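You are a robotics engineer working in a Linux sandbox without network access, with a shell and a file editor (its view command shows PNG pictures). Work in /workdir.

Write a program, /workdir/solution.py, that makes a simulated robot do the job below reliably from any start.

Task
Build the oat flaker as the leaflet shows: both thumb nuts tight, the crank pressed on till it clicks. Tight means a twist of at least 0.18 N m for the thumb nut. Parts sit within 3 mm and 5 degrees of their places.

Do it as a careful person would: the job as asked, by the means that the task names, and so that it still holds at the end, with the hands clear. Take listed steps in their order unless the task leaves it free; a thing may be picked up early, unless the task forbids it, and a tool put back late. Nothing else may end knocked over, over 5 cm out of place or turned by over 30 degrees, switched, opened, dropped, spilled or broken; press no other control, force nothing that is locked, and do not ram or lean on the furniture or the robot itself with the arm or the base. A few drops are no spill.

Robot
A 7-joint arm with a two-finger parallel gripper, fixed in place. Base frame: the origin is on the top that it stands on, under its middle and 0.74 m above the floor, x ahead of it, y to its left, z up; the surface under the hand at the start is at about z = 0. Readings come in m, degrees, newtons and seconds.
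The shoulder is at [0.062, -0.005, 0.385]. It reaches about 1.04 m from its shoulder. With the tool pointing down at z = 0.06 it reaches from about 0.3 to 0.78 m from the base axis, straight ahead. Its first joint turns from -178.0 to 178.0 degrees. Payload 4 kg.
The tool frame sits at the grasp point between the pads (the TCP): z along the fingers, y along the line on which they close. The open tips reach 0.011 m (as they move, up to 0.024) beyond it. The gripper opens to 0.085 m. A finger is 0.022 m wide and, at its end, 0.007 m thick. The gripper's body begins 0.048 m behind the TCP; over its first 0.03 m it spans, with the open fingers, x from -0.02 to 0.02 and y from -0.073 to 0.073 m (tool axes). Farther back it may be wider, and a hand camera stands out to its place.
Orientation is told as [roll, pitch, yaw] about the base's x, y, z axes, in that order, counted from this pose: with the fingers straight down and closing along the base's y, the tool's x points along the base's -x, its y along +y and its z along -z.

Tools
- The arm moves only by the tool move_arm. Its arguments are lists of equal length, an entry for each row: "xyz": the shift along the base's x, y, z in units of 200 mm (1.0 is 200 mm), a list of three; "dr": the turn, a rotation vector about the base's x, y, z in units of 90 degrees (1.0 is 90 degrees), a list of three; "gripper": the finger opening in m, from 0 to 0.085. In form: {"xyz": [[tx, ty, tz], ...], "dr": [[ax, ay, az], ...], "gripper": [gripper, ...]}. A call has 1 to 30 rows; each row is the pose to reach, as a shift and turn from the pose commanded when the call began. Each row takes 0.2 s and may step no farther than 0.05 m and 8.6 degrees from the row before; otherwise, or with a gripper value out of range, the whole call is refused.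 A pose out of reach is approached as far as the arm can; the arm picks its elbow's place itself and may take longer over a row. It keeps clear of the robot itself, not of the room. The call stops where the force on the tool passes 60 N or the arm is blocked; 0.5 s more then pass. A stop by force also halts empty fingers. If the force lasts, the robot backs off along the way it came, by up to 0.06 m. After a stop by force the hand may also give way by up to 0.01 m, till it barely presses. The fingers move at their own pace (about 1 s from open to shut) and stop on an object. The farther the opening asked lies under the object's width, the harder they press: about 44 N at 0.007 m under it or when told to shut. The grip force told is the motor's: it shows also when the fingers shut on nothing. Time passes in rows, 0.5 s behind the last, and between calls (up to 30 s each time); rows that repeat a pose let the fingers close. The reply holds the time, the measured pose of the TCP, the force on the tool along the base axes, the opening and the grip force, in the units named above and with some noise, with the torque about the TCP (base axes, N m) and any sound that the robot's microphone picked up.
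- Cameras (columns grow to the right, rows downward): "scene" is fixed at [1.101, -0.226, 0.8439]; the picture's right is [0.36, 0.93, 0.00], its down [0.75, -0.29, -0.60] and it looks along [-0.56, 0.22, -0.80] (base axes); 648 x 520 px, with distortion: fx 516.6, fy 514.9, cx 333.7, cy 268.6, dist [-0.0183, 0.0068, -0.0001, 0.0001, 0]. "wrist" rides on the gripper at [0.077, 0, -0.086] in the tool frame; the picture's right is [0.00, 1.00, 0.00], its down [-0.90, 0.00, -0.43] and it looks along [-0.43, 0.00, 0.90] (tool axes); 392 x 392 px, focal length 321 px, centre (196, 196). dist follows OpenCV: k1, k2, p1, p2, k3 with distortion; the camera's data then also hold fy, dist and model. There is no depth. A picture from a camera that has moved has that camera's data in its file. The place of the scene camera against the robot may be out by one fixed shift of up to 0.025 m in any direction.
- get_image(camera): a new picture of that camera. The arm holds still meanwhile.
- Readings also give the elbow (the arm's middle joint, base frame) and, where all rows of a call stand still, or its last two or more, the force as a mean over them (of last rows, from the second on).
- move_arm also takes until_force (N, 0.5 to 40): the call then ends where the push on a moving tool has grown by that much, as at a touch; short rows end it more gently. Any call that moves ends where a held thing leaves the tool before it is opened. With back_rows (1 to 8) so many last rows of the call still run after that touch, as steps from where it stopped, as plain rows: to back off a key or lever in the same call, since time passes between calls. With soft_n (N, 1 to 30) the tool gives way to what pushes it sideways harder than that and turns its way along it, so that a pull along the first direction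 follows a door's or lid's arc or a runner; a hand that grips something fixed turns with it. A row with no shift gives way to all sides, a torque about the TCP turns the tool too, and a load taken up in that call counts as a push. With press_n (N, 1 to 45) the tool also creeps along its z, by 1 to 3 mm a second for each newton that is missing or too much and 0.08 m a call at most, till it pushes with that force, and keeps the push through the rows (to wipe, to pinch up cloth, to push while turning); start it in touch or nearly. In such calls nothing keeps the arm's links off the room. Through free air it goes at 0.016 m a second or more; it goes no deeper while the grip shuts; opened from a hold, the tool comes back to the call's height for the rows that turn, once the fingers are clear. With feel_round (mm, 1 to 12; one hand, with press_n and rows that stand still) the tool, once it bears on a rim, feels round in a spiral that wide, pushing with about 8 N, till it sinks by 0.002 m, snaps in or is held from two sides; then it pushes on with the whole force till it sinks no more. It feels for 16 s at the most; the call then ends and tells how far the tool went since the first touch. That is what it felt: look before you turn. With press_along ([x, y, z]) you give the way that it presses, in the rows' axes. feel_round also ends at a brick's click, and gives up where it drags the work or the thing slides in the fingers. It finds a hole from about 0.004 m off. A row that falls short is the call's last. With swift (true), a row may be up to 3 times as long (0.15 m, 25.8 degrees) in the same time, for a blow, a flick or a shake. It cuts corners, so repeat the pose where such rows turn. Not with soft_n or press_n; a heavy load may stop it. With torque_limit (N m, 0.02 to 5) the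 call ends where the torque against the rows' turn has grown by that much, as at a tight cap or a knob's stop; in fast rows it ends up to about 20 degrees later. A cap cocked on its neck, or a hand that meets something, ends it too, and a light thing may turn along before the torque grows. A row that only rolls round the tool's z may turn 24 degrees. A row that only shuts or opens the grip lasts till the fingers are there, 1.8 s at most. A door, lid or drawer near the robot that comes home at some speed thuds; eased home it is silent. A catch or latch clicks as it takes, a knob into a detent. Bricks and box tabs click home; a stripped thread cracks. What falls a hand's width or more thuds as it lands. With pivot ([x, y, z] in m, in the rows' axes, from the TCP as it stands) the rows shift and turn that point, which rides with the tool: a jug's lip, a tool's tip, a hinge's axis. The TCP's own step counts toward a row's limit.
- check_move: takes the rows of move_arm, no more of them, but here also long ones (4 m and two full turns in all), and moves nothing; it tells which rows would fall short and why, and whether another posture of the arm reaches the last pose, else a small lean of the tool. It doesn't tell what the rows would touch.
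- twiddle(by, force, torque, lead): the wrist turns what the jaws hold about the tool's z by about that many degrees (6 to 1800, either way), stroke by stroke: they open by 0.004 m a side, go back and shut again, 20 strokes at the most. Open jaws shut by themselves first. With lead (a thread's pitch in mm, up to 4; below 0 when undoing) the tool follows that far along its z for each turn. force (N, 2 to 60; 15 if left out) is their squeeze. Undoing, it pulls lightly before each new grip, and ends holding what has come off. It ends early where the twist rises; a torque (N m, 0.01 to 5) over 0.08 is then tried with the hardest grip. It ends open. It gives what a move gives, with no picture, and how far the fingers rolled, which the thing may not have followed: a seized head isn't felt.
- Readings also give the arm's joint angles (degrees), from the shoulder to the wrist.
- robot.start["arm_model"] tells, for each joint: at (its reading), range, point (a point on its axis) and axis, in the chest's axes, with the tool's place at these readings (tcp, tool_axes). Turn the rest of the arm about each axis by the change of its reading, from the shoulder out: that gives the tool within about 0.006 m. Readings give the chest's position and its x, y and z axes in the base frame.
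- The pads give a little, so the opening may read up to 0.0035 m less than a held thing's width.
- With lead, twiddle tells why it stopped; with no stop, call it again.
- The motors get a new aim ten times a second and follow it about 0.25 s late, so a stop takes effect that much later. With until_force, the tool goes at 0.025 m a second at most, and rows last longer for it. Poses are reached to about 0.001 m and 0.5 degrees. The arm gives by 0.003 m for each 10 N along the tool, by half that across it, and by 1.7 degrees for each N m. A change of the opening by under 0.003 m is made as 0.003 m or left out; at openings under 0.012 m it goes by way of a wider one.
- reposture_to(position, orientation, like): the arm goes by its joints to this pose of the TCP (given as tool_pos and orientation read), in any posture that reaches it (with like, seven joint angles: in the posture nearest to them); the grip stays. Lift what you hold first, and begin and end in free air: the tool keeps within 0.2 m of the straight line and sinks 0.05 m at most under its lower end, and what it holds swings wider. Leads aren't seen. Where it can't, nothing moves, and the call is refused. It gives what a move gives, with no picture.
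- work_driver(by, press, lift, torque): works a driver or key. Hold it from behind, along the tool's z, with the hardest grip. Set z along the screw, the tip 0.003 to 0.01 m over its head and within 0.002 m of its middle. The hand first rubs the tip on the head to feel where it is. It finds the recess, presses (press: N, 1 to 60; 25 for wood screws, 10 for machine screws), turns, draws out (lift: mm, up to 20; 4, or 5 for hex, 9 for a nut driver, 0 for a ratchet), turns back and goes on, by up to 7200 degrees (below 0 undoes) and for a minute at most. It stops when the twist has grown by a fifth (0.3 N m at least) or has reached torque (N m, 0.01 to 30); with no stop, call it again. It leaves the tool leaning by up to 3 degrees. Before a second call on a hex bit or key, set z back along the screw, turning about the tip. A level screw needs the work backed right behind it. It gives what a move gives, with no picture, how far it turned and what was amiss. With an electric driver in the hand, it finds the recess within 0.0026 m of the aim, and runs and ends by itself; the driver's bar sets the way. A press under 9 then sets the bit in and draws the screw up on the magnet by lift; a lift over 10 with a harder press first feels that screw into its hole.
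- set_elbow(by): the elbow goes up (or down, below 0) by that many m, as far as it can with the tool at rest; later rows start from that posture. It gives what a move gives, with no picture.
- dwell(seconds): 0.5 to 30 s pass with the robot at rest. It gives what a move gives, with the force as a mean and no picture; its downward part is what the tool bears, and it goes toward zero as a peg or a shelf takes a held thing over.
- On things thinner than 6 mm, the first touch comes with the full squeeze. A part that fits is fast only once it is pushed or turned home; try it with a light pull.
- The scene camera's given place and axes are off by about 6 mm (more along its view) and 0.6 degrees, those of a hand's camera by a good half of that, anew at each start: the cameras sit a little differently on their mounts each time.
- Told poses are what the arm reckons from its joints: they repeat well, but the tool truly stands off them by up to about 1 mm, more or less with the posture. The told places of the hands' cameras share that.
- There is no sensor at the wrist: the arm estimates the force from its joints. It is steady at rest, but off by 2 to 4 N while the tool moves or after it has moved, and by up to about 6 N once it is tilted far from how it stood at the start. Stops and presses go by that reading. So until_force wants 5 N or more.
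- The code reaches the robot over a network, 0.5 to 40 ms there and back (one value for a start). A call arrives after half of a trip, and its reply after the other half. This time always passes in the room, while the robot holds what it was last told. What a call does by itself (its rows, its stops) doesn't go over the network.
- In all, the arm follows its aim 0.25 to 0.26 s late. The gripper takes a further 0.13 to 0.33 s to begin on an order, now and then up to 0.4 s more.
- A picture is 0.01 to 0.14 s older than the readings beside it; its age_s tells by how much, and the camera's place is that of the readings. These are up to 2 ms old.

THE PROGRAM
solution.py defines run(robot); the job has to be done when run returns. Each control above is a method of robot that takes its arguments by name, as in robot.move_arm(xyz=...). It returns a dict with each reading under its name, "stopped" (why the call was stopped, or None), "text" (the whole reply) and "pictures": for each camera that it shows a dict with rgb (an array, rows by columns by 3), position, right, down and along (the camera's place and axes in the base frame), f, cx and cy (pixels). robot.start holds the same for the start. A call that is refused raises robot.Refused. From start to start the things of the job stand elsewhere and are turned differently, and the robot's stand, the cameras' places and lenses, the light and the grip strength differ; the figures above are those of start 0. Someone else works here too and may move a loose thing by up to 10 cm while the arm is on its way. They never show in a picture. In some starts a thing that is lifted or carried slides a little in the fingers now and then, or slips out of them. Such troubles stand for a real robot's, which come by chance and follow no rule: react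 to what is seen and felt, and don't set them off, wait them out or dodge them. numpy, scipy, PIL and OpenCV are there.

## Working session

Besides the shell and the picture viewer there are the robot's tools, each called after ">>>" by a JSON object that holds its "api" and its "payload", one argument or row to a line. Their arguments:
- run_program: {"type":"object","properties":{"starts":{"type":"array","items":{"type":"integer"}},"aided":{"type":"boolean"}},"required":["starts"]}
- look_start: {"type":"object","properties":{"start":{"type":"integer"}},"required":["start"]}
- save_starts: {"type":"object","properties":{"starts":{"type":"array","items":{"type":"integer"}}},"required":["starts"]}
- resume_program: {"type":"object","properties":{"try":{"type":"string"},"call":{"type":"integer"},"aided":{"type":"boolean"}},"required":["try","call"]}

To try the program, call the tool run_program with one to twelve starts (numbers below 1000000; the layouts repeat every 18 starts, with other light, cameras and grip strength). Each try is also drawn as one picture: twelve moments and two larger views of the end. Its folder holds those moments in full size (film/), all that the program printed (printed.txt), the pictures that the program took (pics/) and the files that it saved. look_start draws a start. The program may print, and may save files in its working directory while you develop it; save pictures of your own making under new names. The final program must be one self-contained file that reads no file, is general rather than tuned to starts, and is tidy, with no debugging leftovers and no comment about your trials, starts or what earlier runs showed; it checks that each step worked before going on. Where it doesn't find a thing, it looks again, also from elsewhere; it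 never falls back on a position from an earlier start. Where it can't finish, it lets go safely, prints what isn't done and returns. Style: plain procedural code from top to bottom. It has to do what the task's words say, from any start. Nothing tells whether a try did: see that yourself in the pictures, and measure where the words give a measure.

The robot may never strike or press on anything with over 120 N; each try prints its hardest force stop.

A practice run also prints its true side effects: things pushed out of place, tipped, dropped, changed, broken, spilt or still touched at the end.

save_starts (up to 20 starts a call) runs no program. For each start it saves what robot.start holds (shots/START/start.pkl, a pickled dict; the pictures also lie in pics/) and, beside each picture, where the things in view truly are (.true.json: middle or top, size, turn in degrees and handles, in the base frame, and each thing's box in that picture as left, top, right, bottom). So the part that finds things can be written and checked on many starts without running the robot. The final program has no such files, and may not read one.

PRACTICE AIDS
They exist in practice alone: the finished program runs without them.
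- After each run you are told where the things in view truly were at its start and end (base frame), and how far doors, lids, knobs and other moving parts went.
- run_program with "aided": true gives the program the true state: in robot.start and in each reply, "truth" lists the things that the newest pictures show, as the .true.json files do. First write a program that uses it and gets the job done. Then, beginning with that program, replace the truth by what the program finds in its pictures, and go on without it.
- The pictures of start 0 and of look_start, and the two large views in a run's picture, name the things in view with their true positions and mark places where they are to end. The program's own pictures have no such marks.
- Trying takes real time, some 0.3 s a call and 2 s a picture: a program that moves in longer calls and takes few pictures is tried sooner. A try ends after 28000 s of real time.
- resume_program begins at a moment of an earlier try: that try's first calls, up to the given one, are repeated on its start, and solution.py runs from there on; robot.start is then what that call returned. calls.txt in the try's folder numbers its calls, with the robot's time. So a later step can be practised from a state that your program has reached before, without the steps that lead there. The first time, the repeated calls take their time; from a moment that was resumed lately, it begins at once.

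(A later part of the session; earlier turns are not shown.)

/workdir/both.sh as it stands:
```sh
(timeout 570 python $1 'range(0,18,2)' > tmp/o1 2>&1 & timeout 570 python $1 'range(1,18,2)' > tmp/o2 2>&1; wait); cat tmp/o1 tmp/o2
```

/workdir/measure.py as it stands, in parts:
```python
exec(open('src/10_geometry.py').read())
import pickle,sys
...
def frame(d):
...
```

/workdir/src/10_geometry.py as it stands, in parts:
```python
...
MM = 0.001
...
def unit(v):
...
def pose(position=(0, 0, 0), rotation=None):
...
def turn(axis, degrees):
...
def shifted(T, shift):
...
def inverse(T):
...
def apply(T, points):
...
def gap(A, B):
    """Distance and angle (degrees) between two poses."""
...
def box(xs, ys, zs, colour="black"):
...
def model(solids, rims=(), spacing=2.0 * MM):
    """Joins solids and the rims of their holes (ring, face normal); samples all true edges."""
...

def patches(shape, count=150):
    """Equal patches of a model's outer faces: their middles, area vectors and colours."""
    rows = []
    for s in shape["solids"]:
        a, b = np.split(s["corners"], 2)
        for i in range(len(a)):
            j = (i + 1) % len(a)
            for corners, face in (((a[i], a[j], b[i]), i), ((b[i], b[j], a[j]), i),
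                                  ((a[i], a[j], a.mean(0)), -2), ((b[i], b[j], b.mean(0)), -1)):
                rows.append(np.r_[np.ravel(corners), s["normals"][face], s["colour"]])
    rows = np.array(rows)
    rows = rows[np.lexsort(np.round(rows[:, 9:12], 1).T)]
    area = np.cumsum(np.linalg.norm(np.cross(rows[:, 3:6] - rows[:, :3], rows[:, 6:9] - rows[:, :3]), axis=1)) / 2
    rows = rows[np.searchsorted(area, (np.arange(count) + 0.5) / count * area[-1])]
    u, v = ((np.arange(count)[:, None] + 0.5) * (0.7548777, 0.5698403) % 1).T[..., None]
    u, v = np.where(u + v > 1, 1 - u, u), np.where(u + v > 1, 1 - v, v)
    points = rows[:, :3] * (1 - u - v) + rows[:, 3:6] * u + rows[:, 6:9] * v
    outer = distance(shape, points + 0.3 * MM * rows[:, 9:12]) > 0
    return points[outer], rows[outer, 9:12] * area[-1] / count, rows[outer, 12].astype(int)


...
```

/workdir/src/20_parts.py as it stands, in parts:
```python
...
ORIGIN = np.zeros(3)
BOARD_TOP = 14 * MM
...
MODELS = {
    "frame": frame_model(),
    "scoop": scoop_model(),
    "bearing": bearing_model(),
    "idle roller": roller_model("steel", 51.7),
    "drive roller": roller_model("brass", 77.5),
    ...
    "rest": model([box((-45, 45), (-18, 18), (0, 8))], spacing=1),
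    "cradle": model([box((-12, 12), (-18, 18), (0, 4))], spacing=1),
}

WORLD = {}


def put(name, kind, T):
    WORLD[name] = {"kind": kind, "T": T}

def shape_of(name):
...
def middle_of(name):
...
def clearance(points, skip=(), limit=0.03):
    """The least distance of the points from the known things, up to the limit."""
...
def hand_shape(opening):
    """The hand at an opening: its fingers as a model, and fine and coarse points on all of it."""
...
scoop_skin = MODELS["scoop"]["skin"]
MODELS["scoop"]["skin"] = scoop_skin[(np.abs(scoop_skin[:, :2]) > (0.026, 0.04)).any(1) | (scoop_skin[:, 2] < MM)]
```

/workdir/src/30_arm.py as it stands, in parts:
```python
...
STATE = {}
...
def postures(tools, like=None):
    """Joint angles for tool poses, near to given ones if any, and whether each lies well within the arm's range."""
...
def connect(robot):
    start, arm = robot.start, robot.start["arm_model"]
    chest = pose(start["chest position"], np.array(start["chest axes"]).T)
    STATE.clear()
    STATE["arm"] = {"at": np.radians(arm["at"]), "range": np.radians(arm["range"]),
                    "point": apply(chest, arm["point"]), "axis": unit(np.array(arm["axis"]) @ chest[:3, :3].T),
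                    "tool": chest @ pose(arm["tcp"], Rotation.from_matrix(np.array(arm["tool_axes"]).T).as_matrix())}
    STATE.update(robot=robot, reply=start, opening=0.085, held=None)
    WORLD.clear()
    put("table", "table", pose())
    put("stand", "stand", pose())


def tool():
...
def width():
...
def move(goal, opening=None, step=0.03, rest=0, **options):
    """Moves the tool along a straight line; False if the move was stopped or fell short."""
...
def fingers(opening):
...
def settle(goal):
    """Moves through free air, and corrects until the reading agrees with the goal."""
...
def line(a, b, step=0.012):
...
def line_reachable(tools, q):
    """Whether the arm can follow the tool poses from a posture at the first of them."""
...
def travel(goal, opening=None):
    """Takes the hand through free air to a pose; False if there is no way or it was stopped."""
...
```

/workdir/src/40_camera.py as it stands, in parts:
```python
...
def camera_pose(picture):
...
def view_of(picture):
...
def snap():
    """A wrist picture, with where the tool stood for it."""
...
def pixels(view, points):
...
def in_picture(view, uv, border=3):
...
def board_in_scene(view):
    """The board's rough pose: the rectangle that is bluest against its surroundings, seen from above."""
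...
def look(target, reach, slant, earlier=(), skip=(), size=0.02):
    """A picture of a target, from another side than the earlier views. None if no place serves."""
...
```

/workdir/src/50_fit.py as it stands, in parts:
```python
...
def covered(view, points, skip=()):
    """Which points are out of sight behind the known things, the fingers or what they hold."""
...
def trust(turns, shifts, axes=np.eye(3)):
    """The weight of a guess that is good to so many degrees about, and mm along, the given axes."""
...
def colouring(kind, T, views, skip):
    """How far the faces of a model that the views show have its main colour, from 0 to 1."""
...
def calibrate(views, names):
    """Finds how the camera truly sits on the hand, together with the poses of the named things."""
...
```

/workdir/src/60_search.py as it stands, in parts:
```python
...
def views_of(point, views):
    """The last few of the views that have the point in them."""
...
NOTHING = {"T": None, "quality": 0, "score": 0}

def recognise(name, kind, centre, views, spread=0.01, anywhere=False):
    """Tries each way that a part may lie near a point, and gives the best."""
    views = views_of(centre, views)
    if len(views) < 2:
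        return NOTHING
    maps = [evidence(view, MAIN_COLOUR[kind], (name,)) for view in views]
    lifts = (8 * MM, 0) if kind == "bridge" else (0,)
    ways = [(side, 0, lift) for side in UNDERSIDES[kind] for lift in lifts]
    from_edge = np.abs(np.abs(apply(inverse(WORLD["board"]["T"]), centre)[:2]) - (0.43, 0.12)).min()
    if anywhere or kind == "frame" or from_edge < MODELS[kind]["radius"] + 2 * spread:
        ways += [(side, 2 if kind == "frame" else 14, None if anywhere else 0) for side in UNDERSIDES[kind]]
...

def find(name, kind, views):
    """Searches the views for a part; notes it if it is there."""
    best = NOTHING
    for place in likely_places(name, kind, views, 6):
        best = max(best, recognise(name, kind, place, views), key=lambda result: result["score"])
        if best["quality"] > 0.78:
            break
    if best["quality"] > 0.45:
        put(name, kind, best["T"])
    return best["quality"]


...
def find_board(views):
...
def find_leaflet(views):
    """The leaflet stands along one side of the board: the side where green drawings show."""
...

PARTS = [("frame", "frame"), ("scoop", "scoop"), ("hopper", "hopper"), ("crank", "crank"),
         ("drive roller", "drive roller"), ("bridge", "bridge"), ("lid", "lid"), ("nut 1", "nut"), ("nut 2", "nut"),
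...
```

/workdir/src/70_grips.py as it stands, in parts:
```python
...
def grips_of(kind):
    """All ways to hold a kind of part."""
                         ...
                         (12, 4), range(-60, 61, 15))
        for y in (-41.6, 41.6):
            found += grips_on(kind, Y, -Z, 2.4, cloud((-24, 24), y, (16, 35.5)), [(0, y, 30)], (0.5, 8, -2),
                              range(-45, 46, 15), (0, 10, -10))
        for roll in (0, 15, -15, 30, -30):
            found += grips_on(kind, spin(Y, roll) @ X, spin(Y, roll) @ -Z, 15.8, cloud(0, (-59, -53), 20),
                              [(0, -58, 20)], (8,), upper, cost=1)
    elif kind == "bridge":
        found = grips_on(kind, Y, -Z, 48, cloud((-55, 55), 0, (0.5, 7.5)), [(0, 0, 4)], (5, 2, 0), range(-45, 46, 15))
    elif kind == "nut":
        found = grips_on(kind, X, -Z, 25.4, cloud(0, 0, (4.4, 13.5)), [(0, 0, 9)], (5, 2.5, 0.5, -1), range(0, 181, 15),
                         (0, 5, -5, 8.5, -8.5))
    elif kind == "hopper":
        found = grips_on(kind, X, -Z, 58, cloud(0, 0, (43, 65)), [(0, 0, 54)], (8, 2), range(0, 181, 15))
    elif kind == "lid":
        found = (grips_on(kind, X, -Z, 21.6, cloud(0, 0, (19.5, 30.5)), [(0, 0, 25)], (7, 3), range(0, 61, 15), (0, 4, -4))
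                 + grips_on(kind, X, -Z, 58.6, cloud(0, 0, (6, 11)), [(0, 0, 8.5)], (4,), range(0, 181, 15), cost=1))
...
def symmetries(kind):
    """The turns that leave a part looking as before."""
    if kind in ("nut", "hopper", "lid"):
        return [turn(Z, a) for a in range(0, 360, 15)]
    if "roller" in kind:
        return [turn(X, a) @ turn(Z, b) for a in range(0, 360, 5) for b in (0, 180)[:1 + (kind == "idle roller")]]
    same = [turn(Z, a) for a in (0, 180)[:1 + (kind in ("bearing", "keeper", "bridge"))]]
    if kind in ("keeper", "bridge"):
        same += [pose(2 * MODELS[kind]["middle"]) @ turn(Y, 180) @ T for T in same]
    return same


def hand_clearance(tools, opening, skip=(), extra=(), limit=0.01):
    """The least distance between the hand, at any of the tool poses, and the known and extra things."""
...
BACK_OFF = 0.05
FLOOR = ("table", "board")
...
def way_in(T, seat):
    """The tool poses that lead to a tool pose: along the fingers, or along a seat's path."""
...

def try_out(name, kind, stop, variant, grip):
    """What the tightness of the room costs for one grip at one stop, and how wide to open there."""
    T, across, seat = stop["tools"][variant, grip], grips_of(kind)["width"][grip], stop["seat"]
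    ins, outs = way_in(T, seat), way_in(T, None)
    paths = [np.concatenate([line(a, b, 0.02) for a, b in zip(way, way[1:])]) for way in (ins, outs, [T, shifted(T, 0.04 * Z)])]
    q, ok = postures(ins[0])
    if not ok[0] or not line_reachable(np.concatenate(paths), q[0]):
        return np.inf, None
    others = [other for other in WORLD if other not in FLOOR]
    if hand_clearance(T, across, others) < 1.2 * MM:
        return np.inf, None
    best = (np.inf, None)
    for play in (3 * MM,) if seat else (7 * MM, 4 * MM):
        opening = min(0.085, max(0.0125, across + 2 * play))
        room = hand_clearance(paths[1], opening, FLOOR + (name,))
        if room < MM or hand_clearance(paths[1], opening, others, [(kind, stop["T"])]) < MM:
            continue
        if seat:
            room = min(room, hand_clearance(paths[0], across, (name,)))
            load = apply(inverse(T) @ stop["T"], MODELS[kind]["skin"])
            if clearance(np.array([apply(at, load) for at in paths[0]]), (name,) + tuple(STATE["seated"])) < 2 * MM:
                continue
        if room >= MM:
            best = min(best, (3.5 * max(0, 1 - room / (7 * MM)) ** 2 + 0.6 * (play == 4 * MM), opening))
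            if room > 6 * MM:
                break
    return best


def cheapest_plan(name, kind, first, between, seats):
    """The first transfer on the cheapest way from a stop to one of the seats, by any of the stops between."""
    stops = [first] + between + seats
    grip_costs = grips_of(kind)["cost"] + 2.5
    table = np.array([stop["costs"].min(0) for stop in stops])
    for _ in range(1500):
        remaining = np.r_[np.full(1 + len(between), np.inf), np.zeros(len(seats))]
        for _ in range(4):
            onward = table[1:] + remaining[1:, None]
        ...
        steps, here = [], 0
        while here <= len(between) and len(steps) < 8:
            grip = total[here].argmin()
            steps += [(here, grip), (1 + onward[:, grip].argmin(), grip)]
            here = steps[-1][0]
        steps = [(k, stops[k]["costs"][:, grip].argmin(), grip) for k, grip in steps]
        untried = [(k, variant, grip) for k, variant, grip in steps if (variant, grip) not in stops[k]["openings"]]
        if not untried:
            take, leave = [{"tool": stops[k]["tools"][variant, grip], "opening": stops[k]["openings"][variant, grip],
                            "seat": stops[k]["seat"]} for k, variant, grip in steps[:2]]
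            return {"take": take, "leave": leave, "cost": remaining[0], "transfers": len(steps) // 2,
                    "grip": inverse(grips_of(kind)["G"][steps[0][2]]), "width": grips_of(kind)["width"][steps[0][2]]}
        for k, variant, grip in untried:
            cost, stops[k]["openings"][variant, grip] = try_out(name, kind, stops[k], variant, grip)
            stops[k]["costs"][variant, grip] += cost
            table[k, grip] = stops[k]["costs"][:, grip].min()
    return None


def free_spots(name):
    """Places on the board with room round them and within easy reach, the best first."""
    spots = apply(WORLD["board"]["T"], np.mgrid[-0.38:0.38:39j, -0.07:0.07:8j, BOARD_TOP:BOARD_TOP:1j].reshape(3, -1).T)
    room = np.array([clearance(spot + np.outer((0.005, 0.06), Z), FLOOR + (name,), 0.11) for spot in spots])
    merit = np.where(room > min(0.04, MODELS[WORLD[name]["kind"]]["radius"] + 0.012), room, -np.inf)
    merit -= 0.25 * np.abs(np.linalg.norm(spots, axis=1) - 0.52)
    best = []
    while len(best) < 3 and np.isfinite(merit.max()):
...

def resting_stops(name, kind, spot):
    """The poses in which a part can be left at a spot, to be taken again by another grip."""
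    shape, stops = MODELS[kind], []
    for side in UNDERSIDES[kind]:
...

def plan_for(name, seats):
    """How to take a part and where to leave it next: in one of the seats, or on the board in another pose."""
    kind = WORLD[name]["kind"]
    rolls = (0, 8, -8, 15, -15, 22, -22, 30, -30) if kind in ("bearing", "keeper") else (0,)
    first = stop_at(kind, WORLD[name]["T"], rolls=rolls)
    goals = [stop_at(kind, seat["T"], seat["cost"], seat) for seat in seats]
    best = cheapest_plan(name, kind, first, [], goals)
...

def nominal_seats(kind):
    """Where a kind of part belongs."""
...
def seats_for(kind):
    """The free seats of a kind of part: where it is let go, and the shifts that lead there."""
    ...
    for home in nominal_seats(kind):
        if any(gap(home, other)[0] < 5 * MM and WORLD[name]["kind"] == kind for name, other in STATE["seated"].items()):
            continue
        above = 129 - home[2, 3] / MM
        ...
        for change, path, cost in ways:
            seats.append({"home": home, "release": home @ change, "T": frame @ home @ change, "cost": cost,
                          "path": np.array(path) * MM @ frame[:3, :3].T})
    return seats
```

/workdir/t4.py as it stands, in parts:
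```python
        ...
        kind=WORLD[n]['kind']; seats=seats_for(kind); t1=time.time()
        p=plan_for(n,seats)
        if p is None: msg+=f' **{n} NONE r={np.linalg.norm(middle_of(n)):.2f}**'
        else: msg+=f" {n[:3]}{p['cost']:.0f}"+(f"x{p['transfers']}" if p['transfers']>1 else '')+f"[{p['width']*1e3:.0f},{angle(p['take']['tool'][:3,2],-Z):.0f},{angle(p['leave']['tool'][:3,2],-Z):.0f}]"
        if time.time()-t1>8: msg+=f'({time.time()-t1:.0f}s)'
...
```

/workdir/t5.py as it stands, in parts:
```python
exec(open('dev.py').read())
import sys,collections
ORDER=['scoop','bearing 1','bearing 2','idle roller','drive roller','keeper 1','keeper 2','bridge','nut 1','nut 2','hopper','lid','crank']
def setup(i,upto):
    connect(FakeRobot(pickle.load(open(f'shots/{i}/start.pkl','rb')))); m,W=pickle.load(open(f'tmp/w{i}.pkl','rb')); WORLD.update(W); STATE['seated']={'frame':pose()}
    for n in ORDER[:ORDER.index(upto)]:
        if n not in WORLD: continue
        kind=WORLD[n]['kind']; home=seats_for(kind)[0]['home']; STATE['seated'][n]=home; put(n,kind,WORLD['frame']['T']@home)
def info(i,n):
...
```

View /workdir/tmp/a.png

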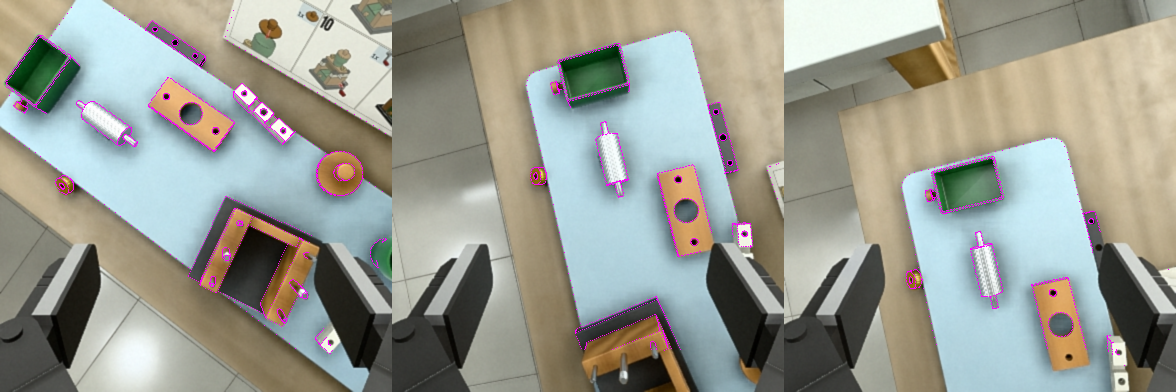

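```bash
cd /workdir && python - <<'EOF'
s=open('src/70_grips.py').read()
a=s.index('def try_out('); b=s.index('def cheapest_plan(')
s=s[:a]+'''def try_out(name, kind, stop, variant, grip):
    """What the tightness of the room costs for one grip at one stop, and how wide to open there."""
    T, across, seat = stop["tools"][variant, grip], grips_of(kind)["width"][grip], stop["seat"]
    if clearance(apply(T, hand_shape(across + 6 * MM)["fine"]), (name,), 2 * MM) < MM:
        return np.inf, None
    ins, outs = way_in(T, seat), way_in(T, None)
    paths = [np.concatenate([line(a, b, 0.02) for a, b in zip(way, way[1:])]) for way in (ins, outs, [T, shifted(T, 0.04 * Z)])]
    q, ok = postures(ins[0])
    if not ok[0] or not line_reachable(np.concatenate(paths), q[0]):
        return np.inf, None
    others = [other for other in WORLD if other not in FLOOR]
    if hand_clearance(T, across, others) < 1.2 * MM:
        return np.inf, None
    best = (np.inf, None)
    for play in (3 * MM,) if seat else (7 * MM, 4 * MM):
        opening = min(0.085, max(0.0125, across + 2 * play))
        room = hand_clearance(paths[1], opening, FLOOR + (name,))
        if room < MM or hand_clearance(paths[1], opening, others, [(kind, stop["T"])]) < MM:
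            continue
        if seat:
            room = min(room, hand_clearance(paths[0], across, (name,)))
            load = apply(inverse(T) @ stop["T"], MODELS[kind]["skin"])
            if clearance(np.array([apply(at, load) for at in paths[0]]), (name, "frame")) < 2 * MM:
                continue
        if room >= MM:
            best = min(best, (3.5 * max(0, 1 - room / (7 * MM)) ** 2 + 0.6 * (play == 4 * MM), opening))
            if room > 6 * MM:
                break
    return best


'''+s[b:]
s=s.replace('''[(0, 0, 4)], (5, 2, 0), range(-45, 46, 15))''','''[(x, 0, 4) for x in (0, 20, 40)],
                         (5, 2, 0), range(-45, 46, 15))''')
s=s.replace('''        if any(gap(home, other)[0] < 5 * MM and WORLD[name]["kind"] == kind for name, other in STATE["seated"].items()):
            continue''','''        if any(part["kind"] == kind and gap(home, part["home"])[0] < MM for part in STATE["seated"].values()):
            continue''')
s=s.replace('''def nominal_seats(kind):''','''def join(name, kind, home, T):
    """Makes a seated part one with the frame's model; T is its pose in the frame's axes."""
    STATE["seated"][name] = {"kind": kind, "home": home, "T": T}
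    WORLD.pop(name, None)
    MODELS["frame"] = joined(MODELS["frame"], MODELS[kind], T)


def nominal_seats(kind):''')
open('src/70_grips.py','w').write(s)

s=open('src/10_geometry.py').read()
s=s.replace('''def patches(shape, count=150):''','''def joined(shape, other, T):
    """A model with another one fixed to it at a pose."""
    R, normals = T[:3, :3].T, other["normals"] @ T[:3, :3].T
    added = {"normals": normals, "offsets": other["offsets"] + normals @ T[:3, 3],
             "starts": other["starts"] + len(shape["normals"])}
    added.update({key: apply(T, other[key]) for key in ("corners", "point", "skin")})
    added.update({key: other[key] @ R for key in ("tangent", "first", "second")})
    added.update({key: other[key] for key in ("crease", "rim", "colour")})
    whole = {key: np.concatenate([shape[key], added[key]]) for key in added}
    points, areas, colours = other["patches"]
    whole["patches"] = [np.concatenate(both) for both in zip(shape["patches"], (apply(T, points), areas @ R, colours))]
    whole["solids"] = shape["solids"] + [{"corners": apply(T, s["corners"])} for s in other["solids"]]
    whole["middle"] = (whole["corners"].min(0) + whole["corners"].max(0)) / 2
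    whole["radius"] = np.linalg.norm(whole["corners"] - whole["middle"], axis=1).max()
    return whole


def patches(shape, count=150):''')
open('src/10_geometry.py','w').write(s)

s=open('t4.py').read()
s=s.replace("STATE['seated']={'frame':pose()}","STATE['seated']={}; MODELS['frame']=F0").replace("import sys","import sys\nF0=MODELS['frame']")
s=s.replace("STATE['seated'][n]=home; put(n,kind,WORLD['frame']['T']@home)","join(n,kind,home,home)")
open('t4.py','w').write(s)
s=open('t5.py').read()
s=s.replace("STATE['seated']={'frame':pose()}","STATE['seated']={}; MODELS['frame']=F0").replace("import sys,collections","import sys,collections\nF0=MODELS['frame']")
s=s.replace("STATE['seated'][n]=home; put(n,kind,WORLD['frame']['T']@home)","join(n,kind,home,home)")
open('t5.py','w').write(s)
EOF
time bash both.sh t4.py
```

```text
hopper 52 0.0s; scoop 288 0.2s; crank 548 0.2s; drive roller 20 0.1s; bridge 126 0.1s; lid 78 0.1s; nut 374 0.1s; keeper 828 0.2s; bearing 810 0.2s; idle roller 20 0.0s; 
0 31s  sco10x2[2,15,15] bea16x2[21,45,45](9s) bea5[16,1,0] idl3[30,5,5] dri7[64,3,0] kee6[16,3,15](9s) kee6[16,1,0] bri4[48,1,0] nut4[25,3,0] nut8x2[25,15,15] hop6[58,11,45] lid4[22,14,15] cra6[20,15,15]
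2 30s  sco11x2[58,29,30] bea5[16,1,3] bea5[16,1,3] idl4[30,14,5] dri7[30,3,49] kee6[16,3,3](9s) kee6[16,1,3] bri4[48,1,3] nut7x2[25,11,15] nut4[25,2,3] hop4[58,1,3] lid4[22,17,16] cra10x2[20,15,15]
4 26s  sco5[2,6,2] bea5[16,1,2] bea5[16,1,2] idl3[30,0,2] dri7[64,13,2] kee6[16,3,2](8s) kee6[16,0,2] bri4[48,1,2] nut4[25,5,2] nut4[25,1,2] hop4[58,2,2] lid5[22,26,29] cra10x2[20,15,15]
6 24s  sco5[2,2,2] bea5[16,1,2] bea5[16,0,2] idl3[30,1,2] dri7[30,13,55] kee12[16,20,30](10s) kee6[16,15,15] bri4[48,0,2] nut4[25,4,2] nut11x2[25,30,60] hop4[58,1,2] lid4[22,1,2] cra10x2[20,15,15]
8 32s  sco5[2,3,0] bea5[16,1,0] bea7[16,30,30] idl3[30,6,0] dri7[30,1,60] kee6[16,1,0](11s) kee6[16,2,0] bri6[48,1,0] nut8x2[25,9,15] nut4[25,3,0] hop4[58,1,0] lid4[22,20,15] cra10x2[20,15,15]
10 32s  sco12x2[2,27,30] bea5[16,1,0] bea7[16,1,0] idl3[30,10,5] dri7[64,1,0] kee6[16,3,0] kee6[16,1,0] bri4[48,1,0] nut4[25,4,0] nut12x2[25,31,60] hop4[58,1,0] lid4[22,11,15] cra7[20,15,45]
12 49s  sco11x2[2,28,30] bea14x2[21,21,15](20s) bea17x2[21,30,60] idl3[30,10,0] dri7[30,1,55] kee6[16,0,0](11s) kee6[16,2,0] bri4[48,1,0] nut4[25,3,0] nut5[25,2,0] hop4[58,1,0] lid4[22,0,0] cra7[20,15,45]
14 29s  sco9x2[58,13,15] bea5[16,0,0] bea5[16,11,0] idl3[30,0,5] dri7[64,15,0] kee6[16,1,0](8s) kee6[16,10,15] bri4[48,1,0] nut4[25,6,0] nut4[25,1,0] hop4[58,1,0] lid4[22,1,0] cra10x2[20,15,15]
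16 32s  sco11x2[2,28,30] bea5[16,1,2] bea5[16,0,2] idl3[30,10,5] dri7[64,1,2] kee6[16,2,2](10s) kee6[16,1,2] bri4[48,1,2] nut4[25,3,2] nut28x4[25,45,45] hop4[58,1,2] lid4[22,2,2] cra10x2[20,15,15]
1 32s  sco5[2,2,0] bea5[16,15,0] bea5[16,0,0] idl3[30,5,5] dri6[30,1,60] kee6[16,4,0](10s) kee6[16,1,0] bri5[48,15,15] nut4[25,2,0] nut4[25,4,0] hop4[58,1,0] lid4[22,1,0] cra7[20,0,30]
3 30s  sco5[2,1,0] bea17x2[21,30,60] bea5[16,0,0] idl4[30,0,5] dri7[64,6,0] kee6[16,0,0](10s) kee6[16,0,0] bri4[48,0,0] nut4[25,2,0] nut15x3[25,0,0] hop4[58,0,0] lid5[22,25,30] cra10x2[20,15,15]
5 25s  sco5[2,3,0] bea5[16,1,15] bea5[16,0,0] idl4[30,1,5] dri7[64,2,0] kee6[16,8,15](10s) **keeper 2 NONE r=0.85** bri4[48,1,0] nut4[25,2,0] nut15x3[25,10,0] hop4[58,0,0] lid4[22,2,0] cra6[20,0,30]
7 25s  sco5[2,3,0] bea5[16,2,0] bea5[16,1,0] idl4[30,2,5] dri7[30,12,60] kee6[16,2,0](8s) kee6[16,2,0] bri4[48,0,0] nut7x2[25,7,15] nut11x2[25,30,60] hop4[58,1,0] lid5[22,28,30] cra9x2[20,15,15]
9 23s  sco5[2,4,0] bea5[16,6,0] bea5[16,2,0] idl4[30,5,5] dri7[64,2,0] kee6[16,5,0] kee6[16,0,0] bri5[48,15,15] nut7x2[25,11,15] nut4[25,8,0] hop4[58,2,0] lid4[22,15,15] cra10x2[20,15,15]
11 26s  sco11x2[2,27,30] bea6[16,15,15] bea5[16,1,0] idl3[30,5,5] dri7[30,5,60] kee6[16,0,0](9s) kee6[16,3,0] bri4[48,0,0] nut4[25,4,0] nut17x3[25,21,15] hop4[58,0,0] lid5[22,19,30] cra5[20,15,15]
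13 28s  sco11x2[2,15,15] bea5[16,0,0] bea5[16,0,0] idl3[30,5,5] dri7[64,2,0] kee6[16,1,0] **keeper 2 NONE r=0.70** bri4[48,1,0] nut9x2[25,15,45] nut11x2[25,30,60] hop4[58,0,0] lid4[22,1,0] cra6[20,15,15]
15 26s  sco6[2,3,0] bea5[16,1,0] bea5[16,0,0] idl3[30,1,5] dri7[64,3,0] kee6[16,1,0](10s) kee7[16,16,15] bri4[48,1,0] nut4[25,5,0] nut4[25,4,0] hop4[58,1,0] lid4[22,2,0] cra9x2[20,15,15]
17 35s  sco11x2[2,27,30] bea5[16,2,0] bea8[16,15,15] idl3[30,15,0] dri7[30,9,55] kee6[16,3,0](8s) kee6[16,0,0](8s) bri4[48,1,0] nut4[25,6,0] nut8x2[25,13,15] hop4[58,1,0] lid5[22,29,30] cra7[20,14,45]
real	4m48.212s
user	8m52.967s
sys	0m1.934s
```

```bash
cd /workdir && cat t1.py | head -40; cat mk.sh; ls runs | tail -3; ls runs/011_start15; head -c 1500 runs/011_start15/printed.txt
```

```text
exec(open('dev.py').read())
import sys
def verdict(name,kind,tr,q):
    t=min([t for t in tr if KIND[t['name']]==kind],key=lambda t:np.linalg.norm(middle_of(name)-t['centre']))
    e=np.linalg.norm(middle_of(name)-t['centre'])*1e3; tilt=angle(WORLD[name]['T'][:3,2],Z)
    if kind=='keeper': tilt=min(tilt,180-tilt)
    bad=e>4 or (abs(tilt-t['tilt'])>7 and 'roller' not in kind and kind!='crank')
    if kind in('frame','scoop','drive roller'): bad|=angle(WORLD[name]['T'][:3,0],truth_pose(t)[:3,0])>8
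    return f" {name[:3]}{q:.2f}"+(f"(**{e:.0f}mm {tilt:.0f}/{t['tilt']}**)" if bad else '')
for i in eval(sys.argv[1]):
    d=data_of(i); t0=time.time(); views=d['survey']
    tr=truth_of(i)
    find_board(views); find_leaflet(views)
    for n in ('frame','hopper','bridge','lid'): find(n,n,views)
    calibrate(views+d['frame'],[n for n in ('board','frame','hopper','bridge','lid') if n in WORLD]); t1=time.time()-t0
    m1=STATE['mount']
    msg=''
    for n in ('board','leaflet'):
        t=[t for t in tr if KIND[t['name']]==n]
        if t: msg+=f" {n} {np.linalg.norm(middle_of(n)[:2]-t[0]['centre'][:2])*1e3:.0f}mm"
    msg+='\n   '
    for name,kind in PARTS:
        q=find(name,kind,views+d['frame'] if name=='frame' else views)
        msg+=verdict(name,kind,tr,q) if name in WORLD else f' **{name} MISSING {q:.2f}**'
    calibrate(views+d['frame'],['board']+[n for n,_ in PARTS if n in WORLD])
    msg+='\n    close:'
    for t,vs in d['close']:
        kind=KIND[t['name']]; c=[n for n,k in PARTS if k==kind and n in WORLD]
        if not c: continue
        name=min(c,key=lambda n:np.linalg.norm(middle_of(n)-t['centre']))
        r=recognise(name,kind,np.array(t['centre'])+0.003,vs,0.005); T,q=r['T'],r['quality']
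        if T is not None: put(name,kind,T)
        msg+=verdict(name,kind,tr,q)
    print(i,f'{t1:.0f}s {time.time()-t0:.0f}s',np.round(difference(inverse(m1)@STATE['mount'],pose())*[57.3,57.3,57.3,1e3,1e3,1e3],1),msg,flush=True)
    pickle.dump((STATE['mount'],dict(WORLD)),open(f'tmp/w{i}.pkl','wb'))
#!/bin/bash
cat "$@" > solution.py
011_start16
011_start17
011_start9
calls.txt
data.pkl
film
film.png
pics
printed.txt
solution.py
```

```bash
cd /workdir && cat > src/80_watching.py <<'EOF'


# ---------------------------------------------------------------- keeping track of things

SURE = 0.55


def views_round(target, reach, slants, skip=(), size=0.02):
    """Pictures of a target from several sides."""
    views = []
    for slant in slants:
        view = look(target, reach, slant, views, skip, size)
        views += [view] if view else []
    return views


def survey(slant, aside=0.03):
    """Pictures all along the board."""
    stops = [(u, aside * (-1) ** k, BOARD_TOP) for k, u in enumerate(np.linspace(-0.42, 0.42, 7))]
    views = []
    for stop in sorted(apply(WORLD["board"]["T"], stops), key=np.linalg.norm):
        view = look(stop, 0.45, slant, views[-1:], ("unknown",))
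        views += [view] if view else []
    return views


def take_stock():
    """Finds the board, the leaflet and the parts, and how the camera sits; False without the frame."""
    pictures = STATE["robot"].start["pictures"]
    STATE["told mount"] = STATE["mount"] = inverse(tool()) @ camera_pose(pictures["wrist"])
    put("board", "board", board_in_scene(view_of(pictures["scene"])))
    put("unknown", "unknown", WORLD["board"]["T"])
    move(shifted(tool(), Z * max(0, 0.34 - tool()[2, 3])))
    views = survey(16)
    del WORLD["unknown"]
    find_board(views)
    find_leaflet(views)
    large = ["frame", "hopper", "bridge", "lid"]
    for name in large:
        find(name, views)
    if "frame" not in WORLD and find("frame", survey(28, 0.08)) < 0.45:
        return False
    close = views_round(middle_of("frame"), 0.24, (10, 45, 45, 45), ("frame",))
    calibrate(views + close, [name for name in ["board"] + large if name in WORLD])
    for name in KINDS:
        find(name, views + close if name == "frame" else views)
    calibrate(views + close, [name for name in ["board", *KINDS] if name in WORLD])
    for name, kind in (("bridge", "rest"), ("idle roller", "cradle"), ("drive roller", "cradle")):
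        if name in WORLD:
            along = unit(WORLD[name]["T"][:3, 0] * (1, 1, 0))
            put(f"{name}'s {kind}", kind, pose((*middle_of(name)[:2], BOARD_TOP), np.c_[along, np.cross(Z, along), Z]))
    return True


def audit(views):
    """Forgets the loose parts that the views should show but don't."""
    for name in [name for name in KINDS if name in WORLD and name != "frame"]:
        points = apply(WORLD[name]["T"], shape_of(name)["patches"][0])
        showing = [view for view in views
                   if (in_picture(view, pixels(view, points)) & ~covered(view, points, (name,))).mean() > 0.7]
        if showing and colouring(KINDS[name], WORLD[name]["T"], showing, (name,)) < 0.15:
            del WORLD[name]


def locate(name):
    """Makes sure from close by where a part lies, and searches for it if it isn't where it was."""
    last = None
    for attempt in range(5):
        if name in WORLD:
            last = middle_of(name)
            views = views_round(last, 0.15 + 1.1 * shape_of(name)["radius"], (20, 40), (name,))
            found = recognise(name, last, views, anywhere=last[2] > 0.06 or attempt > 1)
            if found["quality"] > SURE - 0.03 * attempt:
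                put(name, KINDS[name], found["T"])
                return True
            del WORLD[name]
        if attempt == 0 and last is not None:
            views = views_round(last * (1, 1, 0), 0.38, (15, 30, 30))
        else:
            views = survey(12 + 6 * attempt, 0.1 * (-1) ** attempt)
        audit(views)
        for lost in [name] + [other for other in KINDS if other != name]:
            if lost not in WORLD and lost not in STATE["seated"] and lost != (STATE["held"] or {}).get("name"):
                find(lost, views)
    return False


def spin_lock(kind, T):
    """The weight that keeps a round part from turning about its axis in a fit."""
    turns = (0.1, 1e3, 1e3) if "roller" in kind else (1e3, 1e3, 0.1 if kind in ROUND else 1e3)
    return trust(turns, 1e3, T[:3, :3])


def see_grip(view):
    """Measures how the held part sits between the fingers; gives how well it was seen."""
    held = STATE["held"]
    shape, best = MODELS[held["kind"]], (None, -1)
    pads = pose(held["centre"])
    slips = [pose()] + [pose(np.array((x, 0, z)) * MM) @ pads @ turn(Y, pitch) @ inverse(pads)
                        for x, z, pitch in ((0, 0, 9), (0, 0, -9), (0, 5, 0), (5, 0, 0), (-5, 0, 0), (0, -4, 0),
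                                            (0, 0, 20), (0, 0, -20), (0, 0, 35), (0, 0, -35))]
    for slip in slips:
        guess = view["tool"] @ slip @ held["grip"]
        prior = trust((1, 6, 1), (3, 0.5, 3), view["tool"][:3, :3]) + spin_lock(held["kind"], guess)
        best = max(best, fit(held["kind"], guess, [view], (id(shape),), prior, (4, 3, 2, 2, 1.5, 1.5, 1, 1)),
                   key=lambda found: found[1])
        if best[1] > 0.75:
            break
    if best[1] > 0.4:
        held["grip"] = inverse(view["tool"]) @ best[0]
        view["holding"] = ((shape, best[0]),)
    return best[1]


def see_frame(views):
    """Measures the frame's pose anew; False if it isn't near where it was."""
    T, quality = fit("frame", WORLD["frame"]["T"], views, ("frame",), trust((0.2, 0.2, 2), (3, 3, 2)))
    if quality > 0.45:
        put("frame", "frame", T)
    return quality > 0.45
EOF
cat > src/85_handling.py <<'EOF'


# ---------------------------------------------------------------- taking and leaving parts

def feel(goal, step=2 * MM, limit=8):
    """Moves gently, and stops at a touch; gives the distance that was left."""
    move(goal, step=step, until_force=limit)
    return gap(goal, tool())[0]


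def holding():
    """Whether the fingers still stand at the held part's width."""
    return -4.5 * MM < width() - STATE["held"]["width"] < 3 * MM


def take(name, plan):
    """Picks a part up; False if it isn't in the hand afterwards."""
    kind, goal, opening = KINDS[name], plan["take"]["tool"], plan["take"]["opening"]
    back = pose(-BACK_OFF * Z)
    if not travel(goal @ back, opening):
        return False
    before = WORLD[name]["T"]
    T, quality = fit(kind, before, [snap()], (name,), trust((0.3, 0.3, 2), (2, 2, 0.3)) + spin_lock(kind, before))
    if quality < 0.35 or gap(T, before)[0] > 5 * MM:
        return False
    goal = T @ inverse(before) @ goal
    settle(goal @ back)
    if feel(goal @ pose(-0.02 * Z), 5 * MM, 10) < 3 * MM and feel(goal, 2.5 * MM, 10) < 1.5 * MM:
        fingers(0)
        STATE["held"] = {"name": name, "kind": kind, **plan["hold"]}
        if holding():
            del WORLD[name]
            if move(shifted(tool(), 0.04 * Z), step=0.008) and holding() and see_grip(snap()) > 0.4:
                return True
            put(name, kind, T)
            if holding():
                feel(goal)
        STATE["held"] = None
        fingers(opening)
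    move(goal @ back)
    return False


def let_go(opening):
    """Opens the fingers and backs away along them."""
    held, STATE["held"] = STATE["held"], None
    put(held["name"], held["kind"], tool() @ held["grip"])
    fingers(opening)
    move(tool() @ pose(-BACK_OFF * Z), step=0.012)


def set_down(stop):
    """Leaves the held part on the board; False if the hand couldn't get there."""
    held = STATE["held"]
    if not travel(shifted(stop["part"] @ inverse(held["grip"]), 0.04 * Z)) or not holding():
        return False
    see_grip(snap())
    goal = stop["part"] @ inverse(held["grip"])
    settle(shifted(goal, 0.012 * Z))
    feel(shifted(goal, -0.3 * MM * Z), MM, 6)
    let_go(stop["opening"])
    return True


def put_aside():
    """Frees the hand: sets down what it still holds, wherever there is room."""
    held = STATE["held"]
    if holding():
        for spot in free_spots(held["name"]):
            stop = best_stop(held["name"], resting_stops(held["name"], spot), held["index"])
            if stop and set_down(stop):
                return
        feel(shifted(tool(), Z * (BOARD_TOP - apply(tool() @ held["grip"], MODELS[held["kind"]]["corners"])[:, 2].min())), 4 * MM)
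    let_go(min(0.085, held["width"] + 0.012))


def bring_to_seat(stop):
    """Carries the held part along its seat's path, looking at part and frame on the way."""
    held, seat = STATE["held"], stop["seat"]
    release = inverse(WORLD["frame"]["T"]) @ stop["part"]

    def aim(shift):
        return WORLD["frame"]["T"] @ pose(shift) @ release @ inverse(held["grip"])

    if not travel(aim(seat["shifts"][0])):
        return False
    for count, shift in enumerate(seat["shifts"]):
        if count and feel(aim(shift), 5 * MM) > 2 * MM or not holding():
            return False
        if count < 2:
            view = snap()
            if see_grip(view) < 0.4 or not see_frame([view]):
                return False
            settle(aim(shift))
    return feel(aim(ORIGIN)) < 2 * MM


def check_seat(name, home):
    """Looks whether a part that was let go sits in its seat, and if so counts it to the frame."""
    kind = KINDS[name]
    put(name, kind, WORLD["frame"]["T"] @ home)
    views = views_round(middle_of(name), 0.21, (30, 45), (name,))
    if not views or not see_frame(views):
        return False
    expected = WORLD["frame"]["T"] @ home
    T, quality = fit(kind, expected, views, (name,), trust(3, 3) + spin_lock(kind, expected))
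    put(name, kind, T)
    off, turned = gap(T, expected)
    if quality < 0.45 or off > 2.5 * MM or turned > 4:
        return False
    join(name, home, inverse(WORLD["frame"]["T"]) @ T)
    return True
EOF
cat > src/90_main.py <<'EOF'


# ---------------------------------------------------------------- the job

ORDER = ["scoop", "bearing 1", "bearing 2", "idle roller", "drive roller", "keeper 1", "keeper 2", "bridge",
         "nut 1", "nut 2", "hopper", "lid", "crank"]


def install(name):
    """Gets one part from wherever it lies into its seat."""
    for _ in range(12):
        if not locate(name):
            return False
        plan = plan_for(name)
        if plan is None:
            return False
        if not take(name, plan):
            continue
        stop = plan["leave"]
        if stop["seat"] is None:
            if not set_down(stop):
                put_aside()
            continue
        home = stop["seat"]["home"] @ inverse(stop["seat"]["T"]) @ stop["part"]
        if not bring_to_seat(stop):
            move(shifted(tool(), 0.06 * Z))
            put_aside()
            locate("frame")
            continue
        let_go(stop["opening"])
        if check_seat(name, home):
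            return True
    return False


def run(robot):
    connect(robot)
    if not take_stock():
        print("Nothing is done: the frame was not found.")
        return
    for count, name in enumerate(ORDER):
        if not install(name):
            print("Not fitted:", ", ".join(ORDER[count:]))
            break
    move(shifted(tool(), 0.05 * Z))
EOF
python - <<'EOF'
import re
s=open('/workdir/src/60_search.py').read()
a=s.index('PARTS = [')
s=s[:a].rstrip()+'\n'
s=s.replace('''def recognise(name, kind, centre, views, spread=0.01, anywhere=False):
    """Tries each way that a part may lie near a point, and gives the best."""
    views = views_of(centre, views)''','''def recognise(name, centre, views, spread=0.01, anywhere=False):
    """Tries each way that a part may lie near a point, and gives the best."""
    kind, views = KINDS[name], views_of(centre, views)''')
s=s.replace('''def find(name, kind, views):
    """Searches the views for a part; notes it if it is there."""
    best = NOTHING''','''def find(name, views):
    """Searches the views for a part; notes it if it is there."""
    kind, best = KINDS[name], NOTHING''')
s=s.replace("recognise(name, kind, place, views)","recognise(name, place, views)")
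open('/workdir/src/60_search.py','w').write(s)

s=open('/workdir/src/20_parts.py').read()
s=s.replace('''    "cradle": model([box((-12, 12), (-18, 18), (0, 4))], spacing=1),
}
''','''    "cradle": model([box((-12, 12), (-18, 18), (0, 4))], spacing=1),
    "unknown": model([box((-520, 520), (-420, 420), (0, 275))], spacing=1),
}
ROUND = ("nut", "hopper", "lid")
KINDS = {name: name.rstrip(" 12") for name in (
    "frame", "scoop", "hopper", "crank", "drive roller", "bridge", "lid", "nut 1", "nut 2", "keeper 1", "keeper 2",
    "bearing 1", "bearing 2", "idle roller")}
''')
s=s.replace('''(scoop_skin[:, 2] < MM)]''','''(scoop_skin[:, 2] < MM)]
BARE_FRAME = MODELS["frame"]''')
open('/workdir/src/20_parts.py','w').write(s)

s=open('/workdir/src/30_arm.py').read()
s=s.replace("opening=0.085, held=None)","opening=0.085, held=None, seated={})\n    MODELS[\"frame\"] = BARE_FRAME")
open('/workdir/src/30_arm.py','w').write(s)

s=open('/workdir/src/70_grips.py').read()
s=s.replace('kind in ("nut", "hopper", "lid")','kind in ROUND')
s=s.replace('''            take, leave = [{"tool": stops[k]["tools"][variant, grip], "opening": stops[k]["openings"][variant, grip],
                            "seat": stops[k]["seat"]} for k, variant, grip in steps[:2]]
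            return {"take": take, "leave": leave, "cost": remaining[0], "transfers": len(steps) // 2,
                    "grip": inverse(grips_of(kind)["G"][steps[0][2]]), "width": grips_of(kind)["width"][steps[0][2]]}''','''            take, leave = [chosen(kind, stops[k], variant, grip) for k, variant, grip in steps[:2]]
            grips, grip = grips_of(kind), steps[0][2]
            hold = {"index": grip, "grip": inverse(grips["G"][grip]), "width": grips["width"][grip],
                    "centre": grips["centre"][grip]}
            return {"take": take, "leave": leave, "hold": hold, "cost": remaining[0], "transfers": len(steps) // 2}''')
s=s.replace('''def cheapest_plan(''','''def chosen(kind, stop, variant, grip):
    T = stop["tools"][variant, grip]
    return {"tool": T, "part": T @ inverse(grips_of(kind)["G"][grip]), "opening": stop["openings"][variant, grip],
            "seat": stop["seat"]}


def best_stop(name, stops, grip):
    """The cheapest of the stops at which the hand can leave a part that it holds by a given grip."""
    options = sorted((cost, k, variant) for k, stop in enumerate(stops) for variant, cost in enumerate(stop["costs"][:, grip]))
    for cost, k, variant in options:
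        if np.isfinite(cost):
            cost, stops[k]["openings"][variant, grip] = try_out(name, KINDS[name], stops[k], variant, grip)
            if np.isfinite(cost):
                return chosen(KINDS[name], stops[k], variant, grip)
    return None


def cheapest_plan(''')
s=s.replace('MODELS[WORLD[name]["kind"]]["radius"]','MODELS[KINDS[name]]["radius"]')
s=s.replace('''def resting_stops(name, kind, spot):
    """The poses in which a part can be left at a spot, to be taken again by another grip."""
    shape, stops = MODELS[kind], []''','''def resting_stops(name, spot):
    """The poses in which a part can be left at a spot, to be taken again by another grip."""
    kind, stops = KINDS[name], []
    shape = MODELS[kind]''')
s=s.replace("resting_stops(name, kind, spot)","resting_stops(name, spot)")
s=s.replace("def plan_for(name, seats):","def plan_for(name):").replace('''    kind = WORLD[name]["kind"]
    rolls''','''    kind = KINDS[name]
    rolls''').replace('''seat["cost"], seat) for seat in seats]''','''seat["cost"], seat) for seat in seats_for(kind)]''')
s=s.replace('''def join(name, kind, home, T):
    """Makes a seated part one with the frame's model; T is its pose in the frame's axes."""
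    STATE["seated"][name] = {"kind": kind, "home": home, "T": T}
    WORLD.pop(name, None)
    MODELS["frame"] = joined(MODELS["frame"], MODELS[kind], T)''','''def join(name, home, T):
    """Makes a seated part one with the frame's model; T is its pose in the frame's axes."""
    STATE["seated"][name] = {"kind": KINDS[name], "home": home, "T": T}
    WORLD.pop(name, None)
    MODELS["frame"] = joined(MODELS["frame"], MODELS[KINDS[name]], T)''')
s=s.replace('''gap(home, part["home"])[0] < MM for''','''np.linalg.norm(home[:2, 3] - part["home"][:2, 3]) < 5 * MM for''')
s=s.replace('''seats.append({"home": home, "release": home @ change, "T": frame @ home @ change, "cost": cost,
                          "path": np.array(path) * MM @ frame[:3, :3].T})''','''seats.append({"home": home, "T": frame @ home @ change, "cost": cost, "shifts": np.array(path) * MM,
                          "path": np.array(path) * MM @ frame[:3, :3].T})''')
open('/workdir/src/70_grips.py','w').write(s)
for f in ('t4.py','t5.py'):
    s=open('/workdir/'+f).read()
    s=s.replace("join(n,kind,home,home)","join(n,home,home)").replace("plan_for(n,seats)","plan_for(n)").replace("p['width']","p['hold']['width']")
    open('/workdir/'+f,'w').write(s)
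s=open('/workdir/t1.py').read()
s=s.replace("find(n,n,views)","find(n,views)").replace("find(name,kind,","find(name,").replace("recognise(name,kind,","recognise(name,").replace("import sys","import sys\nPARTS=list(KINDS.items())")
open('/workdir/t1.py','w').write(s)
EOF
python - <<'EOF'
import pickle
s=pickle.load(open('/workdir/shots/15/start.pkl','rb')); print(s.keys())
EOF
cat runs/011_start15/calls.txt | head -12 | cut -c1-200; ls runs/011_start15/pics | head
```

```text
dict_keys(['stopped', 'text', 'time_s', 'tool_pos', 'orientation', 'contact_force', 'wrist_torque', 'width', 'gripper_force', 'joint angles', 'elbow', 'chest position', 'chest axes', 'pictures', 'arm_model'])
1 1.7 s move_arm
2 4.4 s move_arm
3 4.5 s get_image
4 6.2 s reposture_to
5 6.2 s get_image
6 7.5 s move_arm
7 7.5 s get_image
8 9.1 s move_arm
9 9.1 s get_image
10 10.9 s move_arm
11 10.9 s get_image
12 12.9 s move_arm
000_scene.json
000_scene.png
000_wrist.json
000_wrist.png
003_wrist.json
003_wrist.png
006_wrist.json
006_wrist.png
008_wrist.json
008_wrist.png
```

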